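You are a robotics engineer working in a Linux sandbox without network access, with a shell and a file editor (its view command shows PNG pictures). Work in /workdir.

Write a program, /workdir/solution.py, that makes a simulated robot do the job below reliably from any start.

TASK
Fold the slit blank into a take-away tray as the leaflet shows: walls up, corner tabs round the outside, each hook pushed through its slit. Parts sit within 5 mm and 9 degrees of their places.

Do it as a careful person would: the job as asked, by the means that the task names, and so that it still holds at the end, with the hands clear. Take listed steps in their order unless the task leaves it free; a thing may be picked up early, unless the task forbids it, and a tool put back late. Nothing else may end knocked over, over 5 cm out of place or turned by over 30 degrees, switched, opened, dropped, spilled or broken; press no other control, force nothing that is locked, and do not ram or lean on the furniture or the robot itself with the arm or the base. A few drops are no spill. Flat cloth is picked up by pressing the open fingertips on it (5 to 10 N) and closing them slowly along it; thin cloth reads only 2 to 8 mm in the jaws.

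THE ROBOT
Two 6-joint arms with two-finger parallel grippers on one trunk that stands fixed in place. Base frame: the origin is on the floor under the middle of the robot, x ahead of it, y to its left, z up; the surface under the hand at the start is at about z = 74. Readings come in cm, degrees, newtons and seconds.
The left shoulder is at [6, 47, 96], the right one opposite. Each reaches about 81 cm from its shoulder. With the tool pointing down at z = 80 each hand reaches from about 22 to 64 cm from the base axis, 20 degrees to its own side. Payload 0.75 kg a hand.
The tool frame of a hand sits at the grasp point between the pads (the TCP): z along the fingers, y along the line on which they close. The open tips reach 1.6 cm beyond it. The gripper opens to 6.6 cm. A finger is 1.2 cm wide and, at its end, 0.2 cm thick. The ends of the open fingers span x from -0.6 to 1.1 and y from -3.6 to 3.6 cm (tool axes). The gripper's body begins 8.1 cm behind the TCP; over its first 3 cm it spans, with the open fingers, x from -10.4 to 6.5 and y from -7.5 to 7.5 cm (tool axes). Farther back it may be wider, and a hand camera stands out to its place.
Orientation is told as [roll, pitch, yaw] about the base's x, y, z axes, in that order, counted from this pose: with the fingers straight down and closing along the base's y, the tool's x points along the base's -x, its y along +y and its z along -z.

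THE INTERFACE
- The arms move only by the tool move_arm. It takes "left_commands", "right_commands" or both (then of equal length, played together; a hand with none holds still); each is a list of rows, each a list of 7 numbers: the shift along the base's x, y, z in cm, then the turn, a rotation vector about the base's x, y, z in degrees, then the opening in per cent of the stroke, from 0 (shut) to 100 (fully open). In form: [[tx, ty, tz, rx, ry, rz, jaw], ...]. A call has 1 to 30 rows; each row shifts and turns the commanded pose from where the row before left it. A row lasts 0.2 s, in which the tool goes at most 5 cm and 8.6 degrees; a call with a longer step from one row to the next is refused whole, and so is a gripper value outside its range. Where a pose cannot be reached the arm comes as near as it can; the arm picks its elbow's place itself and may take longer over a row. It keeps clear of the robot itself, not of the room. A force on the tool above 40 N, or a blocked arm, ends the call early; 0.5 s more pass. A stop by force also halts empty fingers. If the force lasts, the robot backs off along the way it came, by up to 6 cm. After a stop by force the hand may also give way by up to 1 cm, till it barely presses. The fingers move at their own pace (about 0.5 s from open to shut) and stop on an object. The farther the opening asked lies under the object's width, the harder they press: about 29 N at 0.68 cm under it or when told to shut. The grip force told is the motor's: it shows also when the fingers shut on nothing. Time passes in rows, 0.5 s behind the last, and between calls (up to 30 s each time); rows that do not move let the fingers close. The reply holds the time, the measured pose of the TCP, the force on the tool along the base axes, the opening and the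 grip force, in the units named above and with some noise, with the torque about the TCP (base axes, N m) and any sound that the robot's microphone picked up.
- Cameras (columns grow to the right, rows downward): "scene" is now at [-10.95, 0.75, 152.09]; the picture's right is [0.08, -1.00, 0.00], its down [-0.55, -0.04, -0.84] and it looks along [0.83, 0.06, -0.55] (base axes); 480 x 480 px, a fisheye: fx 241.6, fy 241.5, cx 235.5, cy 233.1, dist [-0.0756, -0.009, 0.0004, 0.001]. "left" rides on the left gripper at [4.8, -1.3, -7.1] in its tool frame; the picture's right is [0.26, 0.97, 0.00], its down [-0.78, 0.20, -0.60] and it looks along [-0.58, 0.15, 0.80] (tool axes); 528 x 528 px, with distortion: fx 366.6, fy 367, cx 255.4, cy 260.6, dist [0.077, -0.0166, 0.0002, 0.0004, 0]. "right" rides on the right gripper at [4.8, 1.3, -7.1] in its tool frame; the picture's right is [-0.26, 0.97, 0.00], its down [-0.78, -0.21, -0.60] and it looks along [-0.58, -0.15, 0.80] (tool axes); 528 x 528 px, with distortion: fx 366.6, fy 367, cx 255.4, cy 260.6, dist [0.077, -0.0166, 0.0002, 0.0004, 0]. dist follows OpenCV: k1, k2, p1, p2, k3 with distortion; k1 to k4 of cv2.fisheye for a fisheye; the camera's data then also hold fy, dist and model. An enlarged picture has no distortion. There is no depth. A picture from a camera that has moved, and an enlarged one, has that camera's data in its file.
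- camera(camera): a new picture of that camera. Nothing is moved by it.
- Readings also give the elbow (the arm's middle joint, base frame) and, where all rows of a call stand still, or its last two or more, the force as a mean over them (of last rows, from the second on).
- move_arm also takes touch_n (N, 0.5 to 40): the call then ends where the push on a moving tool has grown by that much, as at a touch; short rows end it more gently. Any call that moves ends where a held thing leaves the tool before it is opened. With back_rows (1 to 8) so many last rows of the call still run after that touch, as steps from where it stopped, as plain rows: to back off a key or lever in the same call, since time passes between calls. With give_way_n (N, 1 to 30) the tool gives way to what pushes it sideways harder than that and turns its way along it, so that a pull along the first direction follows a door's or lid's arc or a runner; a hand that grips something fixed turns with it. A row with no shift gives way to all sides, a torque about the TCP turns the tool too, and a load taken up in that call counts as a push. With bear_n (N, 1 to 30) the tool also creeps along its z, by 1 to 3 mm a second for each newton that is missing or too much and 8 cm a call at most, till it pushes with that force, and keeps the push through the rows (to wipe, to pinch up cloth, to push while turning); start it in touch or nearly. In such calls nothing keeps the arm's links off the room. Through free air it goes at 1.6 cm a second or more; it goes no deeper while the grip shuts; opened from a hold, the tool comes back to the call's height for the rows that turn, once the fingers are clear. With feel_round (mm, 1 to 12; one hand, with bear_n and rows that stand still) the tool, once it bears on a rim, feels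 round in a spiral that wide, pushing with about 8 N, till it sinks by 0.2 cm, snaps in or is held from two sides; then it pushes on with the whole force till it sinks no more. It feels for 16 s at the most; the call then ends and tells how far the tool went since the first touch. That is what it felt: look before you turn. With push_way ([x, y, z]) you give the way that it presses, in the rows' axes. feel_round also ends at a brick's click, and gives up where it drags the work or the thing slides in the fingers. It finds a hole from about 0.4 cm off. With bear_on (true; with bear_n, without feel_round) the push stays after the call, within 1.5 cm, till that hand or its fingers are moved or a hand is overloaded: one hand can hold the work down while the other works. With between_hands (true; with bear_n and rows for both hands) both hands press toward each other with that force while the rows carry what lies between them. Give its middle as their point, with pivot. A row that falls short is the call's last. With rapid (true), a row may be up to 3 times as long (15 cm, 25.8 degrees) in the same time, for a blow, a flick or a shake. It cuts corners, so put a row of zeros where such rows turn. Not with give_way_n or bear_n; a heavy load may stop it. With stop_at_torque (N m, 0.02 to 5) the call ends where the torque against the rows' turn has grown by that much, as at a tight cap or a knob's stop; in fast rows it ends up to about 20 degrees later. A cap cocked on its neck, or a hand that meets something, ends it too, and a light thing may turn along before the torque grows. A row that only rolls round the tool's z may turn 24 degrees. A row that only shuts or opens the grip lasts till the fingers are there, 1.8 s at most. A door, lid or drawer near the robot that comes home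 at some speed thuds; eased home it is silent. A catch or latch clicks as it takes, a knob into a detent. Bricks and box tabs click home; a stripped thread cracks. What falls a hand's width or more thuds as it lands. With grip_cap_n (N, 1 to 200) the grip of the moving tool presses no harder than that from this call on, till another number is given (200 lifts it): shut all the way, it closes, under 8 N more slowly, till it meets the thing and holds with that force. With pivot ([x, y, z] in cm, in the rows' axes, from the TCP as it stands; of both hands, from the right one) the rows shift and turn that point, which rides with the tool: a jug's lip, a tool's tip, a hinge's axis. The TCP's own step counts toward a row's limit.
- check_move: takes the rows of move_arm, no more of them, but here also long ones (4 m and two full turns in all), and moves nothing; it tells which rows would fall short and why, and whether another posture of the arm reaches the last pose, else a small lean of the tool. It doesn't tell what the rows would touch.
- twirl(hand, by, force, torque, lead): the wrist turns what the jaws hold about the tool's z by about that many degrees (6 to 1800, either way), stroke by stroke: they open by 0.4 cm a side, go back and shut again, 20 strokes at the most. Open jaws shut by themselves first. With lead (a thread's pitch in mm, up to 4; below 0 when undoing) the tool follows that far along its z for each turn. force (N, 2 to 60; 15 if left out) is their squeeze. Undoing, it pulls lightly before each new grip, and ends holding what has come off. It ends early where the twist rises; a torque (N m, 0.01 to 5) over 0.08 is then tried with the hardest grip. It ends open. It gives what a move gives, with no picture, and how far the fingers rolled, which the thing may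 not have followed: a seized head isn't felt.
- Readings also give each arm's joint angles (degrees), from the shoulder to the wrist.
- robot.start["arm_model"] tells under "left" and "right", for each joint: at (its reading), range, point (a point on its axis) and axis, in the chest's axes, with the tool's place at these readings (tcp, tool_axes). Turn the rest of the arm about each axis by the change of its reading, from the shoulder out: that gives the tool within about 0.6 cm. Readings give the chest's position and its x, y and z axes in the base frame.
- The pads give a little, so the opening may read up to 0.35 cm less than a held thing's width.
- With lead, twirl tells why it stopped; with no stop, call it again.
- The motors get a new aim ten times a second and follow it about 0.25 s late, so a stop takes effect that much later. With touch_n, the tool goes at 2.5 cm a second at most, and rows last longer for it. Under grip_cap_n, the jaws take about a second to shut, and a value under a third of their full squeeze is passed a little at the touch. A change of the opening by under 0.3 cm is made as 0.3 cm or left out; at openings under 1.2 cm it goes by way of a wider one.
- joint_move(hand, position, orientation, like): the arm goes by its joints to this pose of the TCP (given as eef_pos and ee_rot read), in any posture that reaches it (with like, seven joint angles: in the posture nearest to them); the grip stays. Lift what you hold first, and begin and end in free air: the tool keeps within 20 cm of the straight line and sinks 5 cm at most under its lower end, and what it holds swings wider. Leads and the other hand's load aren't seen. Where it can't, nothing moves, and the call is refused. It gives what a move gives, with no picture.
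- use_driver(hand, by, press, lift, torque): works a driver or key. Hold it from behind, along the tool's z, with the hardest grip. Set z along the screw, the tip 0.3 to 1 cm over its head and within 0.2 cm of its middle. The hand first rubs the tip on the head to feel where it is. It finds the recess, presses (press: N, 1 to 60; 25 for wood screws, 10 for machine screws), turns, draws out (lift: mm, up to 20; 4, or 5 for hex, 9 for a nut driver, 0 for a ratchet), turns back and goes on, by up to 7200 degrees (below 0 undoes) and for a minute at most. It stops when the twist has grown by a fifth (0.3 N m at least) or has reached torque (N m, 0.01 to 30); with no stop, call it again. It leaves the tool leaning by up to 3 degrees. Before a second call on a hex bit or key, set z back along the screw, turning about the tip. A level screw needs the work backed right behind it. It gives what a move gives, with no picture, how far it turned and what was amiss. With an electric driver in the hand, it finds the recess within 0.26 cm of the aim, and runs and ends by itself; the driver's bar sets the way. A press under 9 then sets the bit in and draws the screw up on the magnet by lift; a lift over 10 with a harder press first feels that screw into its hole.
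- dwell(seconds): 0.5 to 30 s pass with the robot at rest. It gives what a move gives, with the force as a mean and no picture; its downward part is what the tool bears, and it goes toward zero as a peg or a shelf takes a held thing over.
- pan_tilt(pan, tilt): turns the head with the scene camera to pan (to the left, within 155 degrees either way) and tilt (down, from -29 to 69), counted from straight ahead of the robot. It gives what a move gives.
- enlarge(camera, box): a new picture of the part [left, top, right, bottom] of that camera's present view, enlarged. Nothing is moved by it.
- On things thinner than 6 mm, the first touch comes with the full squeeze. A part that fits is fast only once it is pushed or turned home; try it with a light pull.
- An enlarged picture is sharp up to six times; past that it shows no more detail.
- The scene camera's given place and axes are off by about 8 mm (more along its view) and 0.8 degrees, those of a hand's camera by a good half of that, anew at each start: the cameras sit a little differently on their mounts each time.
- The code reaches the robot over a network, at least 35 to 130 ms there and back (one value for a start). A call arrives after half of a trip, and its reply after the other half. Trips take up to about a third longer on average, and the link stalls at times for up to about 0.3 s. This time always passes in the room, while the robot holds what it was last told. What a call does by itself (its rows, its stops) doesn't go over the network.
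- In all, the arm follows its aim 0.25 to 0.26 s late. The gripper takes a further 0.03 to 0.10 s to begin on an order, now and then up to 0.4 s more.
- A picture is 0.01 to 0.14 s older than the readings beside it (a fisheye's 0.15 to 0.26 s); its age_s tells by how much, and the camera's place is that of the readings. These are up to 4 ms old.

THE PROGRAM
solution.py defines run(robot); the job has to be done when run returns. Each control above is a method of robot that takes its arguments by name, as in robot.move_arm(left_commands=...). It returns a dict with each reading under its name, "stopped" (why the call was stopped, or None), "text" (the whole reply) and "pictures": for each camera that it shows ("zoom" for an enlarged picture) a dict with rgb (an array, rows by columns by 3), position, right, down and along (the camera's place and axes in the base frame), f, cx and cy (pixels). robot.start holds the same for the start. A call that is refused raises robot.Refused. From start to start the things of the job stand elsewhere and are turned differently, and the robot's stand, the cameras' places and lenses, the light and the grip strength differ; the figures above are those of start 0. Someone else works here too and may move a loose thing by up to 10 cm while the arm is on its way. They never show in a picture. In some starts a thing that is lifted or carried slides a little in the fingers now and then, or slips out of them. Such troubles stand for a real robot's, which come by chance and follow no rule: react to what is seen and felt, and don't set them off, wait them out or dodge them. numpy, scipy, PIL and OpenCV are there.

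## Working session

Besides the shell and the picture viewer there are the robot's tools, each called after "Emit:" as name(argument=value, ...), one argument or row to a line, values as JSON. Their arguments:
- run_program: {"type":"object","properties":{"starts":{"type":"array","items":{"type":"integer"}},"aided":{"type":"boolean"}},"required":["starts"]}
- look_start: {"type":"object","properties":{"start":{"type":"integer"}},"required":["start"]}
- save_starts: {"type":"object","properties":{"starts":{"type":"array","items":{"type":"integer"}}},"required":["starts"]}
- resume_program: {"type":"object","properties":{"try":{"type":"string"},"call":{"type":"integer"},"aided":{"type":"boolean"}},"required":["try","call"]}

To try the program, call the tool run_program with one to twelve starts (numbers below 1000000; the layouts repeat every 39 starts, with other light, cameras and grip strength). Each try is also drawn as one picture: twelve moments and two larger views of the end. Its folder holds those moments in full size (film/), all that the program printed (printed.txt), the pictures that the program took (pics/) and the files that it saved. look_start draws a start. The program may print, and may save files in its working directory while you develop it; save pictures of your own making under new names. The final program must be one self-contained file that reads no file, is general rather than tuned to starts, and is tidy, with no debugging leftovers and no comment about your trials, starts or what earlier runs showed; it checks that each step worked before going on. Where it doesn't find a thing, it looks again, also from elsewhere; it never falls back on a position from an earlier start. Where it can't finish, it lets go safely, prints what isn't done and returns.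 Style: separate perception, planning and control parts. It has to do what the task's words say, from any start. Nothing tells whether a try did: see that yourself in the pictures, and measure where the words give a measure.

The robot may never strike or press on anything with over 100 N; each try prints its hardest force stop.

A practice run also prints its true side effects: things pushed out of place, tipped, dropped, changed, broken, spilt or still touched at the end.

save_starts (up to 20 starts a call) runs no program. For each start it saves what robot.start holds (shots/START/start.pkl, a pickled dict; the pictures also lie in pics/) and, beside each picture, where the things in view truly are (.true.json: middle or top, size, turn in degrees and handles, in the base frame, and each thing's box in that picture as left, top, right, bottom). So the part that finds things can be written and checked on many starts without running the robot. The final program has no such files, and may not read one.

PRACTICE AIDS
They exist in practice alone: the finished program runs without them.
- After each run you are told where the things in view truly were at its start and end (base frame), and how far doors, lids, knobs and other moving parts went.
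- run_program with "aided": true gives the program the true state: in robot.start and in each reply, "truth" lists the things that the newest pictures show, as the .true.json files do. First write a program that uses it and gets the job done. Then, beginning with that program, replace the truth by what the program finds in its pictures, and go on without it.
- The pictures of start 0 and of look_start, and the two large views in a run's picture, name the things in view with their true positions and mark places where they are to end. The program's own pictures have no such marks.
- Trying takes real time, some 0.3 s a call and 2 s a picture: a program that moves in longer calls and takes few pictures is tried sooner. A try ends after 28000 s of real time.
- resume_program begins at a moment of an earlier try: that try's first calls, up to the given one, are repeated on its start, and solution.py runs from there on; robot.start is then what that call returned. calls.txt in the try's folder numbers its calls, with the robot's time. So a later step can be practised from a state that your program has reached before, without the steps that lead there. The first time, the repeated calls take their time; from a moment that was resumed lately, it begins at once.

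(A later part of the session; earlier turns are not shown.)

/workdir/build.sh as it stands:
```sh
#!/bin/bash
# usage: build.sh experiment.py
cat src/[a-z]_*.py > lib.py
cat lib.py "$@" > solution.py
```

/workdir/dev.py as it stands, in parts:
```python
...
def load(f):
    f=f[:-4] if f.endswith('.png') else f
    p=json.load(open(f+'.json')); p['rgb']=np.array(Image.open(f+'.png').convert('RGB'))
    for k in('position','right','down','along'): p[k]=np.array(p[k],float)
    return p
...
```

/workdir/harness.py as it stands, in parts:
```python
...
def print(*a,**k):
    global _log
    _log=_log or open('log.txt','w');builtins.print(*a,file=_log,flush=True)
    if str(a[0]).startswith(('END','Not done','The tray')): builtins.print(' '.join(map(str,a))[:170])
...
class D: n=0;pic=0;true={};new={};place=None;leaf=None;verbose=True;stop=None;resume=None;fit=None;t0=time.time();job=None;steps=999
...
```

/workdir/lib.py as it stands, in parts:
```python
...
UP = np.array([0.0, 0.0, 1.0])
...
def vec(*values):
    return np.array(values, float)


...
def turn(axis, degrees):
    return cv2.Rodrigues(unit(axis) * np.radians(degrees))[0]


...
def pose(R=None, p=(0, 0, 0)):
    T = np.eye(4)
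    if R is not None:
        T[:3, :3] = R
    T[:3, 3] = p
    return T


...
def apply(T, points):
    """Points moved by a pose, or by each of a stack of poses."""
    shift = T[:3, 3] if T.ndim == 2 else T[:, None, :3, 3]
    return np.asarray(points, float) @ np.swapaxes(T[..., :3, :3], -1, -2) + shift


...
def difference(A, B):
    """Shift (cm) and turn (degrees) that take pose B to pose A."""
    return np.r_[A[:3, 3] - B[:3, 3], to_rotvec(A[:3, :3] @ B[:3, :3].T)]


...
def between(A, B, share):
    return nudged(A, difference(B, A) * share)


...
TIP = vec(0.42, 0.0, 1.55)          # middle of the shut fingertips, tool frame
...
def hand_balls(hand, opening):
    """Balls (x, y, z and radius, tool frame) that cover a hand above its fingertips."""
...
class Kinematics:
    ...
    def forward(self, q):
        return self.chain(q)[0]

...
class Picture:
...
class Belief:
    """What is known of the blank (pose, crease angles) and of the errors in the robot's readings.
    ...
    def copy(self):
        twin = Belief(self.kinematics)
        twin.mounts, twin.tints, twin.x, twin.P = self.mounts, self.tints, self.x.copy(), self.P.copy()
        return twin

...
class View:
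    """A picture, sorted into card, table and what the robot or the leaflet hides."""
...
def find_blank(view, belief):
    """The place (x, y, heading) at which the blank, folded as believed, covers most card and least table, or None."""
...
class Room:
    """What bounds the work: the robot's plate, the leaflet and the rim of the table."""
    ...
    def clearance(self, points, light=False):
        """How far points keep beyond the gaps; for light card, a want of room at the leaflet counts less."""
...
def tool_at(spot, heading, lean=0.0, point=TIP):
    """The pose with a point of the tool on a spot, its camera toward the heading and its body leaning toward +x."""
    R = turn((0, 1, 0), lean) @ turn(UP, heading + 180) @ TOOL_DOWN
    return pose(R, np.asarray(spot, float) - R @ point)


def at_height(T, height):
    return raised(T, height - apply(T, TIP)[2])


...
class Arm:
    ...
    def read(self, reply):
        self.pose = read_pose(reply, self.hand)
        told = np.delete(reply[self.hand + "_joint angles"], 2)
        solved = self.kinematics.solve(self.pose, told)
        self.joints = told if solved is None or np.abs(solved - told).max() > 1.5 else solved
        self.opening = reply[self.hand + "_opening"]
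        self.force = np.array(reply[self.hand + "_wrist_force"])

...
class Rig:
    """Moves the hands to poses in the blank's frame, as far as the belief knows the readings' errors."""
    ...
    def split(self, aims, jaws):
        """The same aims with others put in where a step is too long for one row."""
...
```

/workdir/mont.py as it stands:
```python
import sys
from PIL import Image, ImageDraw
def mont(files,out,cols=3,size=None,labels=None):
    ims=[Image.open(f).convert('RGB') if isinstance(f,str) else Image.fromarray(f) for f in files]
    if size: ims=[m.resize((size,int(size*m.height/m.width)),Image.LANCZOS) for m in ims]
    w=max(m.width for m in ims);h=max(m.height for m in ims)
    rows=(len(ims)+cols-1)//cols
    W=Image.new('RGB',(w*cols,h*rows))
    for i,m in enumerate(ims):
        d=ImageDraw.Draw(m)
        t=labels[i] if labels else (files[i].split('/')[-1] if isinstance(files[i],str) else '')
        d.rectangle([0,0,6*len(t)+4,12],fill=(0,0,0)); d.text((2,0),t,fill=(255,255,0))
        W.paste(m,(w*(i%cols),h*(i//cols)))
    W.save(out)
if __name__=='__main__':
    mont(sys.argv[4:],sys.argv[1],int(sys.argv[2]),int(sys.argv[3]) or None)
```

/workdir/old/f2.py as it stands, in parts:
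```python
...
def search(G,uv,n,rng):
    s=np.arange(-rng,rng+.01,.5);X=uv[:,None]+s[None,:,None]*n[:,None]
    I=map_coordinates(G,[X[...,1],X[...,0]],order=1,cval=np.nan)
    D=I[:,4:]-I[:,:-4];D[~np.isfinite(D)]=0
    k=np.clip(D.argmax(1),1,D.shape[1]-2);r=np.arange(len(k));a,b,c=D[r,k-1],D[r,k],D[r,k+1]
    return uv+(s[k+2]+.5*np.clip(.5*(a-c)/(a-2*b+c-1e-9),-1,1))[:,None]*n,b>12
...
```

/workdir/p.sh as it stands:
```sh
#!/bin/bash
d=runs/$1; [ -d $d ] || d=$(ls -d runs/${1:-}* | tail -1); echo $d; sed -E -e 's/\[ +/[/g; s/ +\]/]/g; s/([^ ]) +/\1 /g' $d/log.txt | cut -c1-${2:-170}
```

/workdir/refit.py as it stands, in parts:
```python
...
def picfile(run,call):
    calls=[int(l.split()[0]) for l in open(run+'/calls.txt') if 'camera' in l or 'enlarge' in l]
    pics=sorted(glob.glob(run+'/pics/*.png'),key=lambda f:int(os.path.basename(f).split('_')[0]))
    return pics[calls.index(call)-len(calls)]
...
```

View /workdir/m0.png

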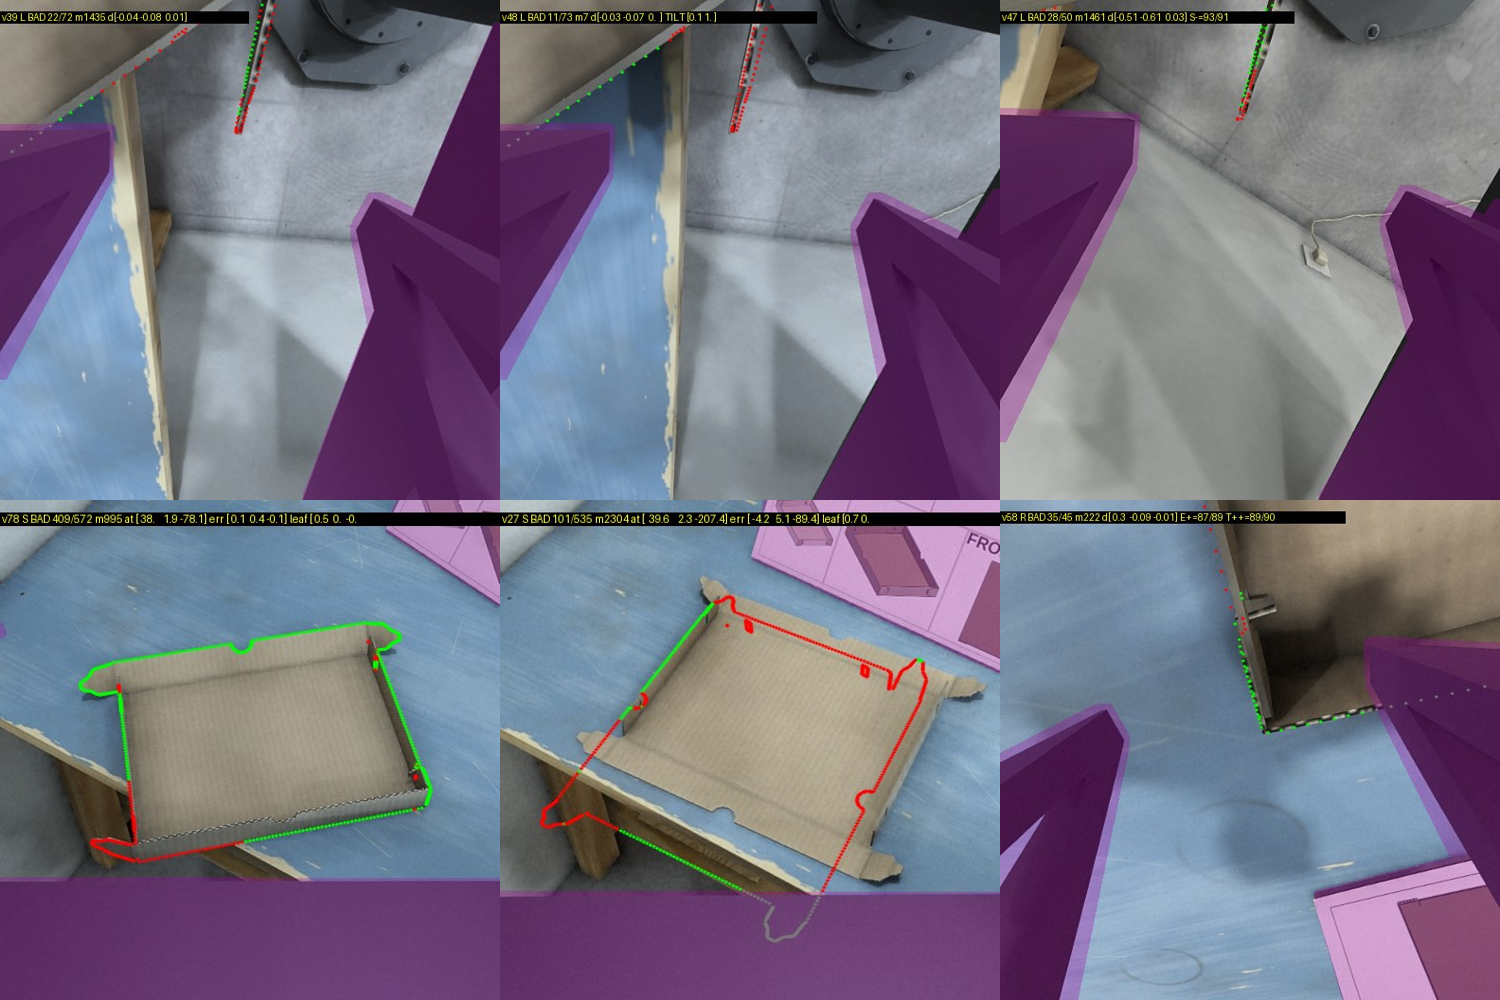

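```bash
cd /workdir; cat dev.py; cat > t3.py <<'E'
from refit import *
run='runs/062_start7';d=pickle.load(open(run+'/f027.pkl','rb'));B=Belief(K);B.x,B.P,B.mounts,B.tints=d['x'].copy(),d['P'],d['mounts'],d['tints']
p=Picture(load(picfile(run,d['call']-1)));v=View(B,p,'scene',d['joints'],d['openings'],d['leaflet']);B.x[5]=-120
print(B.tints,find_blank(v,B),d['place'])
im=p.rgb.copy();a=im.copy();a[v.card]=(255,160,0);a[v.table]=(0,0,255);a[v.hidden>0]//=2
mont([im,a],'m0.png',2,600)
E
python t3.py; ./p.sh 062_start5 | sed -n '/== \[434\]/,/== \[486\]/p' | cut -c1-120; ./p.sh 062_start3 | sed -n '/CUT 209/,+2p;' ; ./p.sh 062_start3 | grep -B4 'CUT 209'; sed -n '198,212p' runs/062_start3/calls.txt | tr '\n' ';'
```

```text
import json,numpy as np,cv2,glob,os,pickle
from PIL import Image
from scipy.spatial.transform import Rotation as Rot
from scipy.ndimage import map_coordinates
from scipy.optimize import least_squares
def load(f):
    f=f[:-4] if f.endswith('.png') else f
    p=json.load(open(f+'.json')); p['rgb']=np.array(Image.open(f+'.png').convert('RGB'))
    for k in('position','right','down','along'): p[k]=np.array(p[k],float)
    return p
def plot(series,w=320,h=240,title='',line=False):
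    """series: list of (x,y)"""
    im=np.full((h,w,3),255,np.uint8)
    X=np.concatenate([np.asarray(s[0],float) for s in series]);Y=np.concatenate([np.asarray(s[1],float) for s in series])
    x0,x1,y0,y1=X.min(),X.max()+1e-9,Y.min(),Y.max()+1e-9
    f=lambda x,y:(int(35+(x-x0)/(x1-x0)*(w-42)),int(h-18-(y-y0)/(y1-y0)*(h-36)))
    if y0<0<y1: cv2.line(im,f(x0,0),f(x1,0),(190,190,190))
    if x0<0<x1: cv2.line(im,f(0,y0),f(0,y1),(190,190,190))
    for (x,y),c in zip(series,[(0,0,220),(220,0,0),(0,150,0),(200,140,0),(150,0,150),(0,150,150)]*3):
        P=[f(a,b) for a,b in zip(x,y)]
        for p in P: cv2.circle(im,p,2,c,-1)
        if line: cv2.polylines(im,[np.array(P)],False,c)
    T=lambda t,p:cv2.putText(im,t,p,0,.36,(0,0,0))
    T(f'{y1:.2f}',(0,24));T(f'{y0:.2f}',(0,h-18));T(f'{x0:.1f}',(30,h-4));T(f'{x1:.1f}',(w-40,h-4));T(title,(60,12))
    return im
def overlay(fit):
    im=fit.picture.rgb.copy()
    if not hasattr(fit,'uv'): return im
    for u,h,c,l in zip(fit.uv,fit.hit,fit.on_card,fit.lit):
        col=((0,255,255) if c else (0,255,0)) if h else ((255,0,0) if l else (120,120,120))
        cv2.circle(im,(int(u[0]*16),int(u[1]*16)),16,col,-1,cv2.LINE_AA,4)
    return im
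def true_place(truth):
    T={t['name'][16:]:t for t in truth if t['name'].startswith('slit')}
    b=T[''];c=np.array(b['centre']);yaw=b['yaw']
    if yaw>0: yaw-=180
    return c,yaw
{'scene': np.float32(-0.032688893), 'left': np.float32(0.0067502563), 'right': np.float32(0.03285736)} [  40.      1.5  -205.62] [  43.8   -2.8 -118.     0.     0. ]
== [434] raise the back side wall m1.0 right Brace(S+,-9,90,0) - (1475s)
    v47 R 155/155 m2 d[-0.03 0.03 -0.05] 
    shut w0.54 [8.98 11.22 2.17] 16.7
Trying again: the right hand has not got the back side wall by its faces
    v48 S 417/452 m0 at [32.8 -9.8 -92.] err [0.2 0.2 0.] leaf [1. 0.3 -1.] E+=89/89 E-=90/89 S+=36/31 T++=28/30 T+-=29/
== [450] raise the back side wall m1.3 right Brace(S+,-9,90,0) - (1510s)
    v49 R 156/156 m3 d[0.07 -0.02 -0.04] S+=32/31
    shut w0.68 [8.95 11.24 1.87] 10.2
Trying again: the right hand has not got the back side wall by its faces
    v50 S 397/433 m0 at [31.7 -9.6 -93.3] err [0.2 0.3 0.7] leaf [1. 0.3 -1.] E+=89/89 E-=90/89 S+=38/33 T++=28/30 T+-=2
== [466] raise the back side wall m0.8 right Brace(S+,-4,90,0) - (1546s)
    v51 R 180/189 m18 d[-0.09 0.04 0.06] S+=34/33
    shut w0.24 [3.9 11.11 1.84] 23.3
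    v52 S 363/416 m0 at [30.9 -9.4 -94.6] err [0.2 0.2 0.4] leaf [1. 0.1 -1.] E+=89/89 E-=90/89 S+=51/50 T++=28/29 T+-=2
== [486] bend the back left hook m0.2 right Brace(S+,-4,90,0) Twist+1 (1605s)
   CUT 209 stopped in row 1 (left hand): the force on the tool passed its limit at 40 N (the readings
Trying again: stopped in row 1 (left hand): the force on the tool passed its limit at 40 N (the readings are from after the stop); the commanded pose is now the measured 
    v23 S 527/577 m0 at [35.1 2.6 -92.7] err [0.2 0.5 0.3] leaf [1.1 0.4 1.4] E+=51/51 E-=27/26 T++=30/30 T+-=31/30 T-+=27/28 T--=28/28
    v20 L 153/158 m5 d[0.13 -0.05 0.04] E+=83/89 E-=27/26 T-+=28/28 T--=25/28?
    v21 S 533/577 m0 at [35.1 2.9 -92.7] err [0.2 0.5 0.3] leaf [0.9 0.4 -0.5] E+=51/51 E-=27/26 T++=30/30 T+-=31/30 T-+=27/28 T--=27/28
== [199] stand up the right end wall m1.1 left Clamp(E-,0,90,0) Overfold0.00 (623s)
    v22 L 153/155 m1 d[0.12 0.2 0.11] 
   CUT 209 stopped in row 1 (left hand): the force on the tool passed its limit at 40 N (the readings
198 282.2 s move_arm;199 284.4 s move_arm;200 285.4 s dwell;201 285.5 s camera;202 286.1 s enlarge;203 288.4 s move_arm;204 289.5 s dwell;205 289.6 s camera;206 290.7 s move_arm;207 291.4 s move_arm;208 292.2 s move_arm;209 293.0 s move_arm;210 293.8 s move_arm;211 295.4 s move_arm;212 296.1 s move_arm;
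```

View /workdir/m0.png

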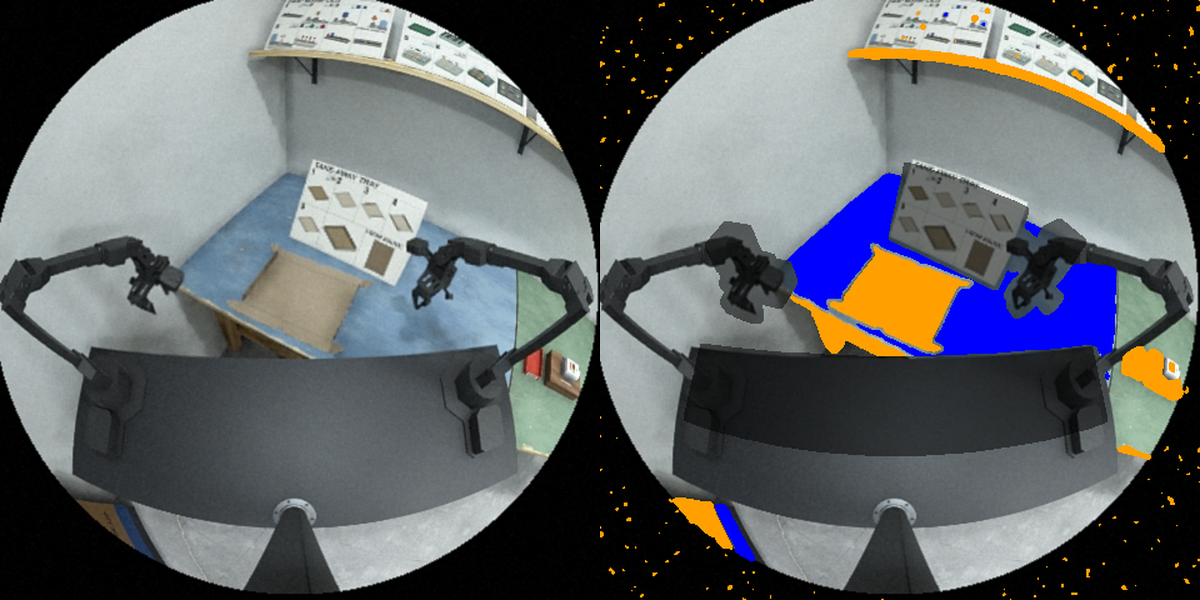

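```bash
cd /workdir; cat >> t3.py <<'E'
import refit
_n=refit.narrow_down
def nd(s,p,a,b):
    r=_n(s,p,a,b);print(p,r);D.s=s;return r
refit.narrow_down=nd;refit.find_blank(v,B);nd(D.s,d['place'][:3],1,.25)
E
python t3.py; cat > e1.py <<'E'

def run(robot):
    rig=Rig(robot);room=Room();room.PLATE_GAP=vec(0,0)
    def probe(hand,T0,way,label):
        arm=rig.arms[hand];A=arm.kinematics.forward(arm.aim)
        mid=at_height(T0,92);poses=[between(A,mid,s) for s in(.25,.5,.75,1)]+[T0]+[pose(None,way*.2*k)@T0 for k in range(1,26)]
        rows=[[*map(float,difference(b,a)),0.] for a,b in zip([A]+poses,poses)]
        t=robot.check_move(**{hand+'_commands':rows})['text'];m=re.search(r'row (\d+): ([^;)]*)',t)
        if not m: print(label,'free');return
        T=poses[int(m.group(1))-1];b=hand_balls(hand,0);c=room.clearance(apply(T,b[:,:3]))-b[:,3]
        print(label,m.group(1),m.group(2)[-12:],apply(T,TIP).round(1),'clear %.2f'%c.min(),b[c.argmin(),:3])
    def tl(x,y,z,h,l): return pose(turn(UP,180),(x,y,z))@tool_at((0,0,0),h,l)
    for hand,y in(('right',-5),):
        for x in(22,25,28):
            for l in(-4,0,4): probe(hand,tl(x,y,77,180,l),-UP,'z x%d l%d'%(x,l))
        for h in(90,-90,0,135,-135):
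            for l,z in((0,74),(0,76),(9,74),(15,74)): probe(hand,tl(21+(abs(h)==135)*1.5+l*.25+(l>0)*2,y,z,h,l)@pose(),vec(-1,0,0),'x h%d l%d z%d'%(h,l,z)) if l==0 else probe(hand,tl(27.5+(abs(h)==135)*1.5+l*.2,y,z,h,l),vec(-1,0,0),'x h%d l%d z%d'%(h,l,z))
        for h in(90,-90,0): probe(hand,tl(23.5,y,78.5,h,0),-UP,'z h%d'%h)
E
./build.sh e1.py
```

```text
{'scene': np.float32(-0.032688893), 'left': np.float32(0.0067502563), 'right': np.float32(0.03285736)} [  40.      1.5  -205.62] [  43.8   -2.8 -118.     0.     0. ]
[  40.    0. -200.] (np.float32(0.8571539), array([  40.  ,    1.5 , -205.62]))
[ 40.   3. -40.] (np.float32(0.85234034), array([ 40.  ,   1.75, -27.5 ]))
[  43.    0. -110.] (np.float32(0.8471741), array([  44.25,   -1.5 , -117.5 ]))
[  37.    3. -120.] (np.float32(0.75958854), array([  42.25,   -0.25, -112.5 ]))
[  43.8   -2.8 -118. ] (np.float32(0.849505), array([  44.55,   -1.55, -116.75]))
```

Emit:
run_program(
  starts=[0],
  aided=true,
)

```text
start 0: the program ran to its end; ended at 2 s after 32 calls; force stops 0; side effects: none; picture: runs/063_start0/film.png
truly, at the start (base frame, cm): slit tray blank middle [37.1, 12.6, 74.1], turned -69.0 degrees; slit tray blank front right corner tab middle [31.1, -7.8, 74.1], turned to 0.0 degrees (shut 90.0, open 0.0); slit tray blank front side wall middle [25.2, 8.0, 74.1], turned to 0.0 degrees (shut 90.0, open 0.0); slit tray blank front right hook middle [31.9, -9.8, 74.1], turned to 0.0 degrees (shut 90.0, open 0.0); slit tray blank right end wall middle [43.2, -3.2, 74.1], turned to 0.0 degrees (shut 90.0, open 0.0); slit tray blank back left hook middle [42.3, 35.0, 74.1], turned to 0.0 degrees (shut 90.0, open 0.0); slit tray blank back left corner tab middle [43.1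, 32.9, 74.1], turned to 0.0 degrees (shut 90.0, open 0.0); slit tray blank left end wall middle [31.0, 28.4, 74.1], turned to 0.0 degrees (shut 90.0, open 0.0); slit tray blank back side wall middle [49.0, 17.2, 74.1], turned to 0.0 degrees (shut 90.0, open 0.0); slit tray blank back right corner tab middle [55.2, 1.5, 74.1], turned to 0.0 degrees (shut 90.0, open 0.0); slit tray blank back right hook middle [56.0, -0.5, 74.1], turned to 0.0 degrees (shut 90.0, open 0.0); tray leaflet middle [66.5, 14.8, 87.3], turned -75.0 degrees
truly, at the end (base frame, cm): slit tray blank middle [37.1, 12.6, 74.1], turned -69.0 degrees; slit tray blank front right corner tab middle [31.1, -7.8, 74.1], turned to 0.0 degrees (shut 90.0, open 0.0); slit tray blank front side wall middle [25.2, 8.0, 74.1], turned to 0.0 degrees (shut 90.0, open 0.0); slit tray blank front right hook middle [31.9, -9.8, 74.1], turned to 0.0 degrees (shut 90.0, open 0.0); slit tray blank right end wall middle [43.2, -3.2, 74.1], turned to 0.0 degrees (shut 90.0, open 0.0); slit tray blank back left hook middle [42.3, 35.0, 74.1], turned to 0.0 degrees (shut 90.0, open 0.0); slit tray blank back left corner tab middle [43.1, 32.9, 74.1], turned to 0.0 degrees (shut 90.0, open 0.0); slit tray blank left end wall middle [31.0, 28.4, 74.1], turned to 0.0 degrees (shut 90.0, open 0.0); slit tray blank back side wall middle [49.0, 17.2, 74.1], turned to 0.0 degrees (shut 90.0, open 0.0); slit tray blank back right corner tab middle [55.2, 1.5, 74.1], turned to 0.0 degrees (shut 90.0, open 0.0); slit tray blank back right hook middle [56.0, -0.5, 74.1], turned to 0.0 degrees (shut 90.0, open 0.0); tray leaflet middle [66.5, 14.8, 87.3], turned -75.0 degrees
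truly, parts that move: slit tray blank front right corner tab turns from 90 (shut) to 0 (open) degrees: 0 at the start, 0 to 0 on the way, 0 at the end; slit tray blank front side wall turns from 90 (shut) to 0 (open) degrees: 0 at the start, 0 to 0 on the way, 0 at the end; slit tray blank front right hook turns from 90 (shut) to 0 (open) degrees: 0 at the start, 0 to 0 on the way, 0 at the end; slit tray blank right end wall turns from 90 (shut) to 0 (open) degrees: 0 at the start, 0 to 0 on the way, 0 at the end; slit tray blank back left hook turns from 90 (shut) to 0 (open) degrees: 0 at the start, 0 to 0 on the way, 0 at the end; slit tray blank back left corner tab turns from 90 (shut) to 0 (open) degrees: 0 at the start, 0 to 0 on the way, 0 at the end; slit tray blank left end wall turns from 90 (shut) to 0 (open) degrees: 0 at the start, 0 to 0 on the way, 0 at the end; slit tray blank back side wall turns from 90 (shut) to 0 (open) degrees: 0 at the start, 0 to 0 on the way, 0 at the end
z x22 l-4 free
z x22 l0 25 robot's body [22. -5. 73.] clear 0.15 [ -8.9   0.9 -11.2]
z x22 l4 22 robot's body [22.  -5.  73.6] clear 0.07 [ -8.9   0.9 -11.2]
z x25 l-4 free
z x25 l0 28 robot's body [25.  -5.  72.4] clear -0.45 [ -8.9   0.9 -11.2]
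z x25 l4 25 robot's body [25. -5. 73.] clear -0.53 [ -8.9   0.9 -11.2]
z x28 l-4 free
z x28 l0 28 robot's body [28.  -5.  72.4] clear -0.33 [ -8.9   0.9 -11.2]
z x28 l4 25 robot's body [28. -5. 73.] clear -0.53 [ -8.9   0.9 -11.2]
x h90 l0 z74 5 robot's body [21. -5. 74.] clear -0.75 [ 0.   3.4 -8.8]
x h90 l0 z76 5 robot's body [21. -5. 76.] clear 0.10 [ 0.9  1.6 -5. ]
x h90 l9 z74 19 robot's body [26.5 -5.  74. ] clear -0.63 [ 0.6  6.3 -8.4]
x h90 l15 z74 20 robot's body [27.5 -5.  74. ] clear -0.51 [ 0.6  6.3 -8.4]
x h-90 l0 z74 5 robot's body [21. -5. 74.] clear -0.75 [ 0.  -3.4 -8.8]
x h-90 l0 z76 5 robot's body [21. -5. 76.] clear 0.10 [ 0.9 -1.6 -5. ]
x h-90 l9 z74 19 robot's body [26.5 -5.  74. ] clear -0.63 [ 0.6 -6.3 -8.4]
x h-90 l15 z74 20 robot's body [27.5 -5.  74. ] clear -0.51 [ 0.6 -6.3 -8.4]
x h0 l0 z74 5 robot's body [21. -5. 74.] clear -1.05 [ 5.4   1.45 -8.  ]
x h0 l0 z76 11 robot's body [19.8 -5.  76. ] clear 0.02 [ 0.9 -1.6 -5. ]
x h0 l9 z74 27 robot's body [24.9 -5.  74. ] clear -0.81 [ 5.4   1.45 -8.  ]
x h0 l15 z74 29 robot's body [25.7 -5.  74. ] clear -0.88 [ 5.4   1.45 -8.  ]
x h135 l0 z74 5 robot's body [22.5 -5.  74. ] clear -0.70 [-0.6  6.3 -8.4]
x h135 l0 z76 5 robot's body [22.5 -5.  76. ] clear 0.92 [-1.2  1.6 -5. ]
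x h135 l9 z74 20 robot's body [27.8 -5.  74. ] clear -0.04 [ -8.9   0.9 -11.2]
x h135 l15 z74 17 robot's body [29.6 -5.  74. ] clear -0.55 [ -8.9   0.9 -11.2]
x h-135 l0 z74 4 the shoulder [22.5 -5.  92. ] clear 11.39 [ 0.2 -0.6 -1.5]
x h-135 l0 z76 4 the shoulder [22.5 -5.  92. ] clear 11.39 [ 0.2 -0.6 -1.5]
x h-135 l9 z74 4 the shoulder [30.8 -5.  92. ] clear 15.53 [ 0.2 -0.6 -1.5]
x h-135 l15 z74 4 the shoulder [32. -5. 92.] clear 16.09 [ 0.2 -0.6 -1.5]
z h90 7 robot's body [23.5 -5.  78.1] clear 2.83 [ 0.9  1.6 -5. ]
z h-90 8 robot's body [23.5 -5.  77.9] clear 2.77 [ 0.9 -1.6 -5. ]
z h0 29 robot's body [23.5 -5.  73.7] clear -0.78 [ 5.4   1.45 -8.  ]
```

```bash
cd /workdir; python - <<'E'
import pickle,glob,numpy as np
np.set_printoptions(precision=1,suppress=True)
for r in sorted(glob.glob('runs/062_*')):
    last=None;lp=None;out=[]
    for f in sorted(glob.glob(r+'/f[0-9]*.pkl')):
        d=pickle.load(open(f,'rb'))
        if d['source']!='scene': continue
        if last is not None and (np.abs(d['leaflet']-last)>(1.2,1.2,4)).any(): out.append((f[-8:-4],last,d['leaflet']))
        last=d['leaflet']
    print(r,out[:3])
E
./p.sh 062_start14 | head -12 | cut -c1-130
```

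```text
runs/062_start0 []
runs/062_start1 []
runs/062_start14 [('f027', array([  65. ,   23.8, -108. ]), array([ 69.2,  23.5, -95.4]))]
runs/062_start15 []
runs/062_start17 []
runs/062_start24 []
runs/062_start26 []
runs/062_start28 [('f034', array([  65.8,  -36.5, -137.2]), array([  74.8,  -28. , -137. ])), ('f037', array([  74.8,  -28. , -137. ]), array([  65.8,  -36.5, -137.2]))]
runs/062_start3 []
runs/062_start31 [('f042', array([ 64. ,   4.8, -77.1]), array([ 65.2,   5. , -75.5])), ('f070', array([ 65. ,   5. , -74.9]), array([ 63.8,   4.5, -77.8]))]
runs/062_start5 []
runs/062_start7 []
runs/062_start14
    v0 S 435/439 m0 at [29. 13.7 -95.3] err [0.1 0.8 -0.3] leaf [0.5 -0.5 -1.] 
== [6] slide ['left', 'right'] [40. -14. -60.]
    v1 L 170/171 m4 d[-0.53 0.43 -0.1] 
    v2 R 171/173 m3 d[-0.02 0.22 -0.36] 
    v3 S 635/642 m0 at [37.8 -11.4 -68.9] err [0.1 0.6 0.1] leaf [0.5 -0.2 -1.] 
== [43] crease the left end wall m0.4 right Pinch0.00^58/0.3 Pin0.00 (140s)
    v4 R 477/499 m5 d[-0.58 -0.14 0.01] 
    v5 R 197/203 m2 d[-0.09 0.04 0.04] 
    v6 R 108/115 m1 d[-0.04 0. 0.] 
    landed [-0.03 0.09 -0.17] w3.20
    pinched w2.81
```

```bash
cd /workdir; ./p.sh 062_start14 | grep -A8 'v24 S' | cut -c1-130; python - <<'E'
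from refit import *
ims=[];lab=[]
for run,n in(('14',24),('14',27),('28',34)):
    run='runs/062_start'+run;d=pickle.load(open(run+'/f%03d.pkl'%n,'rb'));B=Belief(K);B.x,B.P,B.mounts,B.tints=d['x'].copy(),d['P'],d['mounts'],d['tints']
    p=Picture(load(picfile(run,d['call']-1)));v=View(B,p,'scene',d['joints'],d['openings'],d['leaflet'])
    a=p.rgb.copy();a[v.hidden>0]=(a[v.hidden>0]*.7+vec(50,0,50));ims.append(a[60:340,100:380]);lab.append(run+str(n))
mont(ims,'m0.png',3,500,lab)
E
```

```text
    v24 S 455/508 m0 at [34.4 -2.4 -90.1] err [0.1 0.2 -0.1] leaf [0.7 -0.8 -1.] E+=90/90 E-=97/98 T++=38/39 T+-=39/38 T-+=29/30 T
== [221] slide ['left', 'right'] [42. -14. -120.]
    v25 L 57/75 m8 d[-0.64 -0.01 0.29] 
    v26 R 145/164 m0 d[0. 0.35 0.23] 
    v27 S 575/632 m0 at [42.4 -13.8 -118.6] err [0. 0.2 0.4] leaf [0.8 -0.1 0.6] E+=90/90 E-=97/97 T++=38/39 T+-=39/38 T-+=30/ T--
== [257] crease the front side wall m2.0 right Clamp(E+,5,90,0)^58/0.5 Pin0.00 (859s)
    v28 R 167/174 m1 d[0.03 -0.19 -0.04] 
    shut w0.13 [15.27 5.02 1.18] 21.7
    v29 L 192/204 m1 d[0.52 -0.31 -0.34] 
```

View /workdir/m0.png

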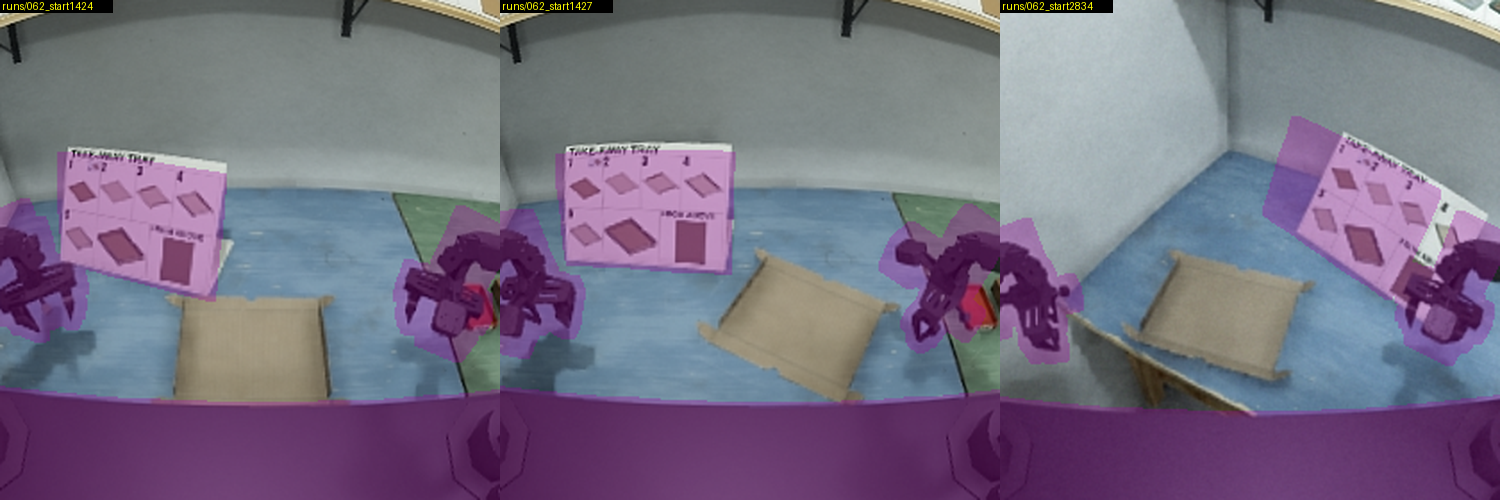

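```bash
cd /workdir; grep -h '^END' runs/062*/log.txt | cut -d' ' -f3,7-; ./p.sh 062_start28 | sed -n '/== \[712\]/,/== \[942\]/p' | sed -E 's/ leaf.*(H\+\+=[0-9/]+).*/ \1/' | cut -c1-110;  ./p.sh 062_start24 | sed -n '/== \[653\]/,/== \[872\]/p' | sed -E 's/ leaf.*(H\+\+=[0-9/]+).*/ \1/' | cut -c1-110
```

```text
643 E+=89 E-=89 S+=91 S-=1 T++=90 T+-=45 T-+=90 T--=29 H++=93 H+-=-0 H-+=89 H--=-0
669 E+=90 E-=89 S+=91 S-=1 T++=90 T+-=29 T-+=90 T--=46 H++=93 H+-=0 H-+=90 H--=-0
893 E+=90 E-=89 S+=91 S-=90 T++=91 T+-=89 T-+=90 T--=90 H++=92 H+-=93 H-+=93 H--=94
783 E+=90 E-=89 S+=91 S-=1 T++=90 T+-=26 T-+=90 T--=46 H++=92 H+-=-0 H-+=92 H--=-0
612 E+=90 E-=90 S+=91 S-=1 T++=90 T+-=29 T-+=90 T--=38 H++=90 H+-=-0 H-+=94 H--=-0
913 E+=89 E-=89 S+=91 S-=89 T++=90 T+-=90 T-+=90 T--=42 H++=90 H+-=90 H-+=93 H--=-0
1016 E+=89 E-=89 S+=91 S-=91 T++=90 T+-=90 T-+=90 T--=90 H++=92 H+-=92 H-+=95 H--=93
1031 E+=89 E-=89 S+=91 S-=90 T++=90 T+-=89 T-+=90 T--=30 H++=80 H+-=93 H-+=93 H--=-0
1071 E+=89 E-=89 S+=91 S-=90 T++=90 T+-=89 T-+=90 T--=90 H++=89 H+-=89 H-+=93 H--=94
958 E+=89 E-=89 S+=91 S-=90 T++=90 T+-=89 T-+=90 T--=90 H++=92 H+-=90 H-+=93 H--=93
745 E+=89 E-=89 S+=91 S-=1 T++=90 T+-=29 T-+=90 T--=30 H++=96 H+-=-0 H-+=95 H--=-0
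862 E+=90 E-=98 S+=1 S-=1 T++=30 T+-=30 T-+=42 T--=0 H++=-0 H+-=-0 H-+=-0 H--=-0
== [712] bend the back right hook m2.9 left Brace(S+,8,90,0) Twist+1 (2495s)
    v80 L 160/173 m0 d[0.23 0.07 -0.02] 
    shut w0.13 [-7.92 11.32 1.48] 19.4
    v81 R 109/112 m0 d[0.46 -0.1 -0.27] TILT [0.2 1.] 
    v82 R 107/110 m0 d[-0.02 0.05 -0.05] TILT [0.2 1.] 
    v83 R 84/87 m2 d[-0.05 -0.03 -0.05] TILT [0.2 1.] 
    shut w0.11 [18.54 8.01 1.97] 26.8
    v84 R 81/83 m15 d[0.06 0.06 0.07] TILT [0.2 1.] T++=41/40 H++=53/52
  + square the back right hook m1.8 Curl-1
    v85 R 84/85 m2 d[0.14 0.02 0.02] TILT [0.2 1.] 
    v86 R 86/90 m0 d[-0.03 -0.23 0.13] TILT [0.2 1.] 
    v87 R 82/88 m0 d[0.17 -0.3 0.05] TILT [0.2 1.] T++=43/44 H++=84/80
    v88 S BAD 404/565 m994 at [38.1 2.2 -75.6] err [0.1 0.4 0.4] H++=84/
    v89 S 395/545 m734 at [38.1 1.9 -75.5] err [0.1 0.1 0.5] H++=84/80
== [783] slide ['left', 'right'] [37. 2. -84.]
    v90 L 149/167 m6 d[0.13 -0.02 -0.13] H++=84/80
    v91 R 78/84 m15 d[-0.08 0.25 -0.11] H++=84/80
    v92 S BAD 404/565 m1017 at [38.1 2.2 -76.] err [0.1 0.4 -0.] H++=84/80
    v93 S 397/543 m730 at [38.2 1.9 -75.9] err [0.2 0.1 0.1] H++=84/80
== [823] slide ['left', 'right'] [37. 2. -84.]
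    v94 L 146/161 m6 d[0.03 0.03 -0.] H++=84/80
    v95 R 76/81 m16 d[0.05 0.04 -0.] H++=84/80
    v96 S BAD 404/566 m983 at [38.1 2.2 -76.8] err [0.2 0.5 0.2] H++=84/80
    v97 S 402/548 m730 at [38.1 1.9 -76.7] err [0.2 0.2 0.3] H++=84/80
== [862] slide ['left', 'right'] [36. -4. -90.]
    v98 L 121/141 m14 d[-0.03 0.03 -0.02] H++=84/80
    v99 R 78/83 m5 d[-0.02 0.04 0.02] H++=84/80
    v100 S 409/558 m391 at [35.9 -3.8 -89.8] err [0.2 0.4 0.2] H++=84/80
== [901] push in the back right hook m0.2 left Brace(S+,8,-90,-6) Tuck+1 (2926s)
    v101 L 128/134 m0 d[-0.77 0.01 -0.31] H++=84/80
   CUT 913 stopped in row 1 (left hand): the held thing left the tool; the commanded pose is now the 
    shut w0.15 [-8.16 10.98 1.11] 18.8
    v102 R 89/94 m1 d[-0.16 -0.1 0.28] H++=83/80
    v103 R 93/94 m21 d[-0.01 -0.11 0.17] 
   SOUND 929 heard: click
    v104 R 39/50 m28 d[0.21 -0.16 -0.02] E+=88/89 T++=89/90
    v105 S 370/502 m496 at [36. -3.4 -88.9] err [0.1 0.4 0.1] H++=83/80
== [942] bend the back left hook m3.8 right Brace(S+,-8,90,0) Twist+1 (3040s)
== [653] bend the back left hook m2.3 right Brace(S+,-8,90,0) Twist-1 (2276s)
    v73 R 130/131 m8 d[0.66 -0.33 -0.3] 
    shut w0.10 [8.07 11.12 1.29] 33.2
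    v74 L 71/75 m29 d[0.17 -0.55 -0.05] 
    v75 L 73/91 m67 d[0.07 -0.04 -0.01] 
    v76 L 70/75 m24 d[-0. -0.09 -0.05] 
    shut w0.10 [-18.37 8.02 1.94] 33.2
    v77 L 179/252 m457 d[0.03 -0.06 -0.13] T-+=44/43 H-+=50/52
  + square the back left hook m5.4 Curl+1
    v78 L 128/139 m19 d[0.13 0.23 -0.03] 
    v79 L 55/60 m19 d[0.08 0.02 0.06] 
    v80 L 98/105 m11 d[-0.16 -0.19 -0.01] T-+=43/43 H-+=95/93
  + push in the back left hook m0.8 Tuck+1
    v81 L 82/88 m4 d[-0.08 -0.14 0.16] 
    v82 L 77/87 m24 d[-0.05 0.06 0.06] H-+=95/93
   SOUND 724 heard: click
    v83 L 34/39 m45 d[-0.07 0. 0.01] E-=89/89 T-+=90/90
    v84 S 395/484 m261 at [38.4 -13.5 -66.6] err [0. 0.4 -0.6] leaf [0.8 0.3 -0.5] E+=90/89 E-=89/89 S+=90/91 
== [737] slide ['left', 'right'] [38. -4. -66.]
    v85 L 175/196 m21 d[0.05 -0.05 -0.11] 
    v86 R 131/162 m0 d[-0.7 1.06 0.36] 
    v87 S 412/483 m497 at [38.2 -4.2 -65.9] err [0.1 0.4 0.1] leaf [1. 0.6 0.1] E+=90/89 E-=88/89 S+=90/91 S-=
== [772] bend the back right hook m1.9 left Brace(S+,8,90,0) Twist+1 (2632s)
    v88 L 151/166 m2 d[0.11 -0.02 -0.02] 
    shut w0.10 [-8. 10.94 0.95] 33.0
    v89 R 133/142 m1 d[0.01 -0.53 -0.49] TILT [0.2 1.] S+=90/91
    v90 R 126/132 m6 d[-0.02 -0.02 -0.06] TILT [0.2 1.] 
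    v91 R 83/84 m2 d[-0.03 -0.01 0.05] TILT [0.2 1.] 
    shut w0.10 [19.18 8.66 1.95] 33.3
    v92 R 69/71 m9 d[0.14 0.16 0.12] T++=31/30 H++=55/52
  + square the back right hook m1.1 Curl-1
    v93 R 67/67 m4 d[-0.02 -0.08 0.26] 
    v94 R 77/87 m46 d[0.03 0.22 0.15] S+=89/91
    v95 R 68/92 m6 d[-0.06 -0.09 -0.09] T++=31/30 H++=92/91
    v96 S 414/496 m495 at [38.5 -4.2 -66.] err [0.1 0.4 -0.] H++=93/91
== [838] slide ['left', 'right'] [38. -2. -78.]
    v97 L 132/149 m13 d[0.02 0.08 0.01] 
    v98 R 126/137 m2 d[-0.16 0.02 0.27] 
    v99 S 375/515 m788 at [38.1 -1.7 -78.1] err [0. 0.3 -0.1] H++=93/91
== [872] push in the back right hook m2.0 left Brace(S+,8,-90,0) Tuck+1 (2922s)
```

```bash
cd /workdir; python - <<'E'
import pickle,glob,numpy as np
np.set_printoptions(precision=1,suppress=True)
for r in sorted(glob.glob('runs/062_*')):
    print(r[-8:],[pickle.load(open(r+'/f%03d.pkl'%n,'rb'))['place'][:3].tolist() for n in (0,2,3)], open(r+'/log.txt').read().split('\n')[1][30:])
E
cat ed.py
```

```text
2_start0 [[37.1, 12.6, -69.0], [37.1, 12.6, -69.0], [39.8, -7.6, -74.0]]  [ 40.  -8. -78.]
2_start1 [[29.6, -2.6, -107.0], [29.6, -2.6, -107.0], [36.2, 5.6, -99.0]]  [ 36.   6. -96.]
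_start14 [[28.9, 12.9, -95.0], [29.0, 12.9, -95.0], [37.7, -12.0, -69.0]]  [ 40. -14. -60.]
_start15 [[31.5, 3.5, -94.0], [31.5, 3.5, -94.0], [33.9, 10.6, -92.0]]  [ 34.  12. -90.]
_start17 [[35.0, -1.8, -116.0], [35.0, -1.8, -116.0], [39.3, 11.4, -108.0]]  [  38.   12. -102.]
_start24 [[45.3, 0.8, -90.0], [45.4, 0.8, -90.0], [43.0, 9.5, -99.0]]  [  43.   10. -102.]
_start26 [[29.4, 20.6, -83.0], [29.4, 20.6, -83.0], [37.7, -10.1, -73.0]]  [ 39. -14. -66.]
_start28 [[36.2, -20.8, -110.0], [36.3, -20.8, -110.0], [37.5, -11.7, -101.0]]  [ 39.  -8. -84.]
2_start3 [[31.4, 0.0, -108.0], [31.4, 0.0, -108.0], [39.6, 11.6, -111.0]]  [  41.   14. -114.]
_start31 [[34.7, 5.6, -84.0], [34.7, 5.6, -84.0], [37.8, -13.8, -78.0]]  [ 38. -14. -78.]
2_start5 [[28.1, 0.3, -79.0], [28.1, 0.3, -79.0], [34.4, -12.8, -81.0]]  [ 35. -14. -84.]
2_start7 [[37.9, -16.8, -122.0], [37.9, -16.9, -122.0], [44.8, 5.6, -120.0]]  [  45.    6. -120.]
def ed(f,*pairs):
    s=open(f).read()
    for a,b in zip(pairs[::2],pairs[1::2]):
        assert s.count(a)==1,(s.count(a),a)
        s=s.replace(a,b)
    open(f,'w').write(s)
A,B,C,F,R,P,G,H=['src/'+n+'.py' for n in 'a_geom b_blank c_cam d_fit e_room f_plan g_ctrl h_skills'.split()]
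```

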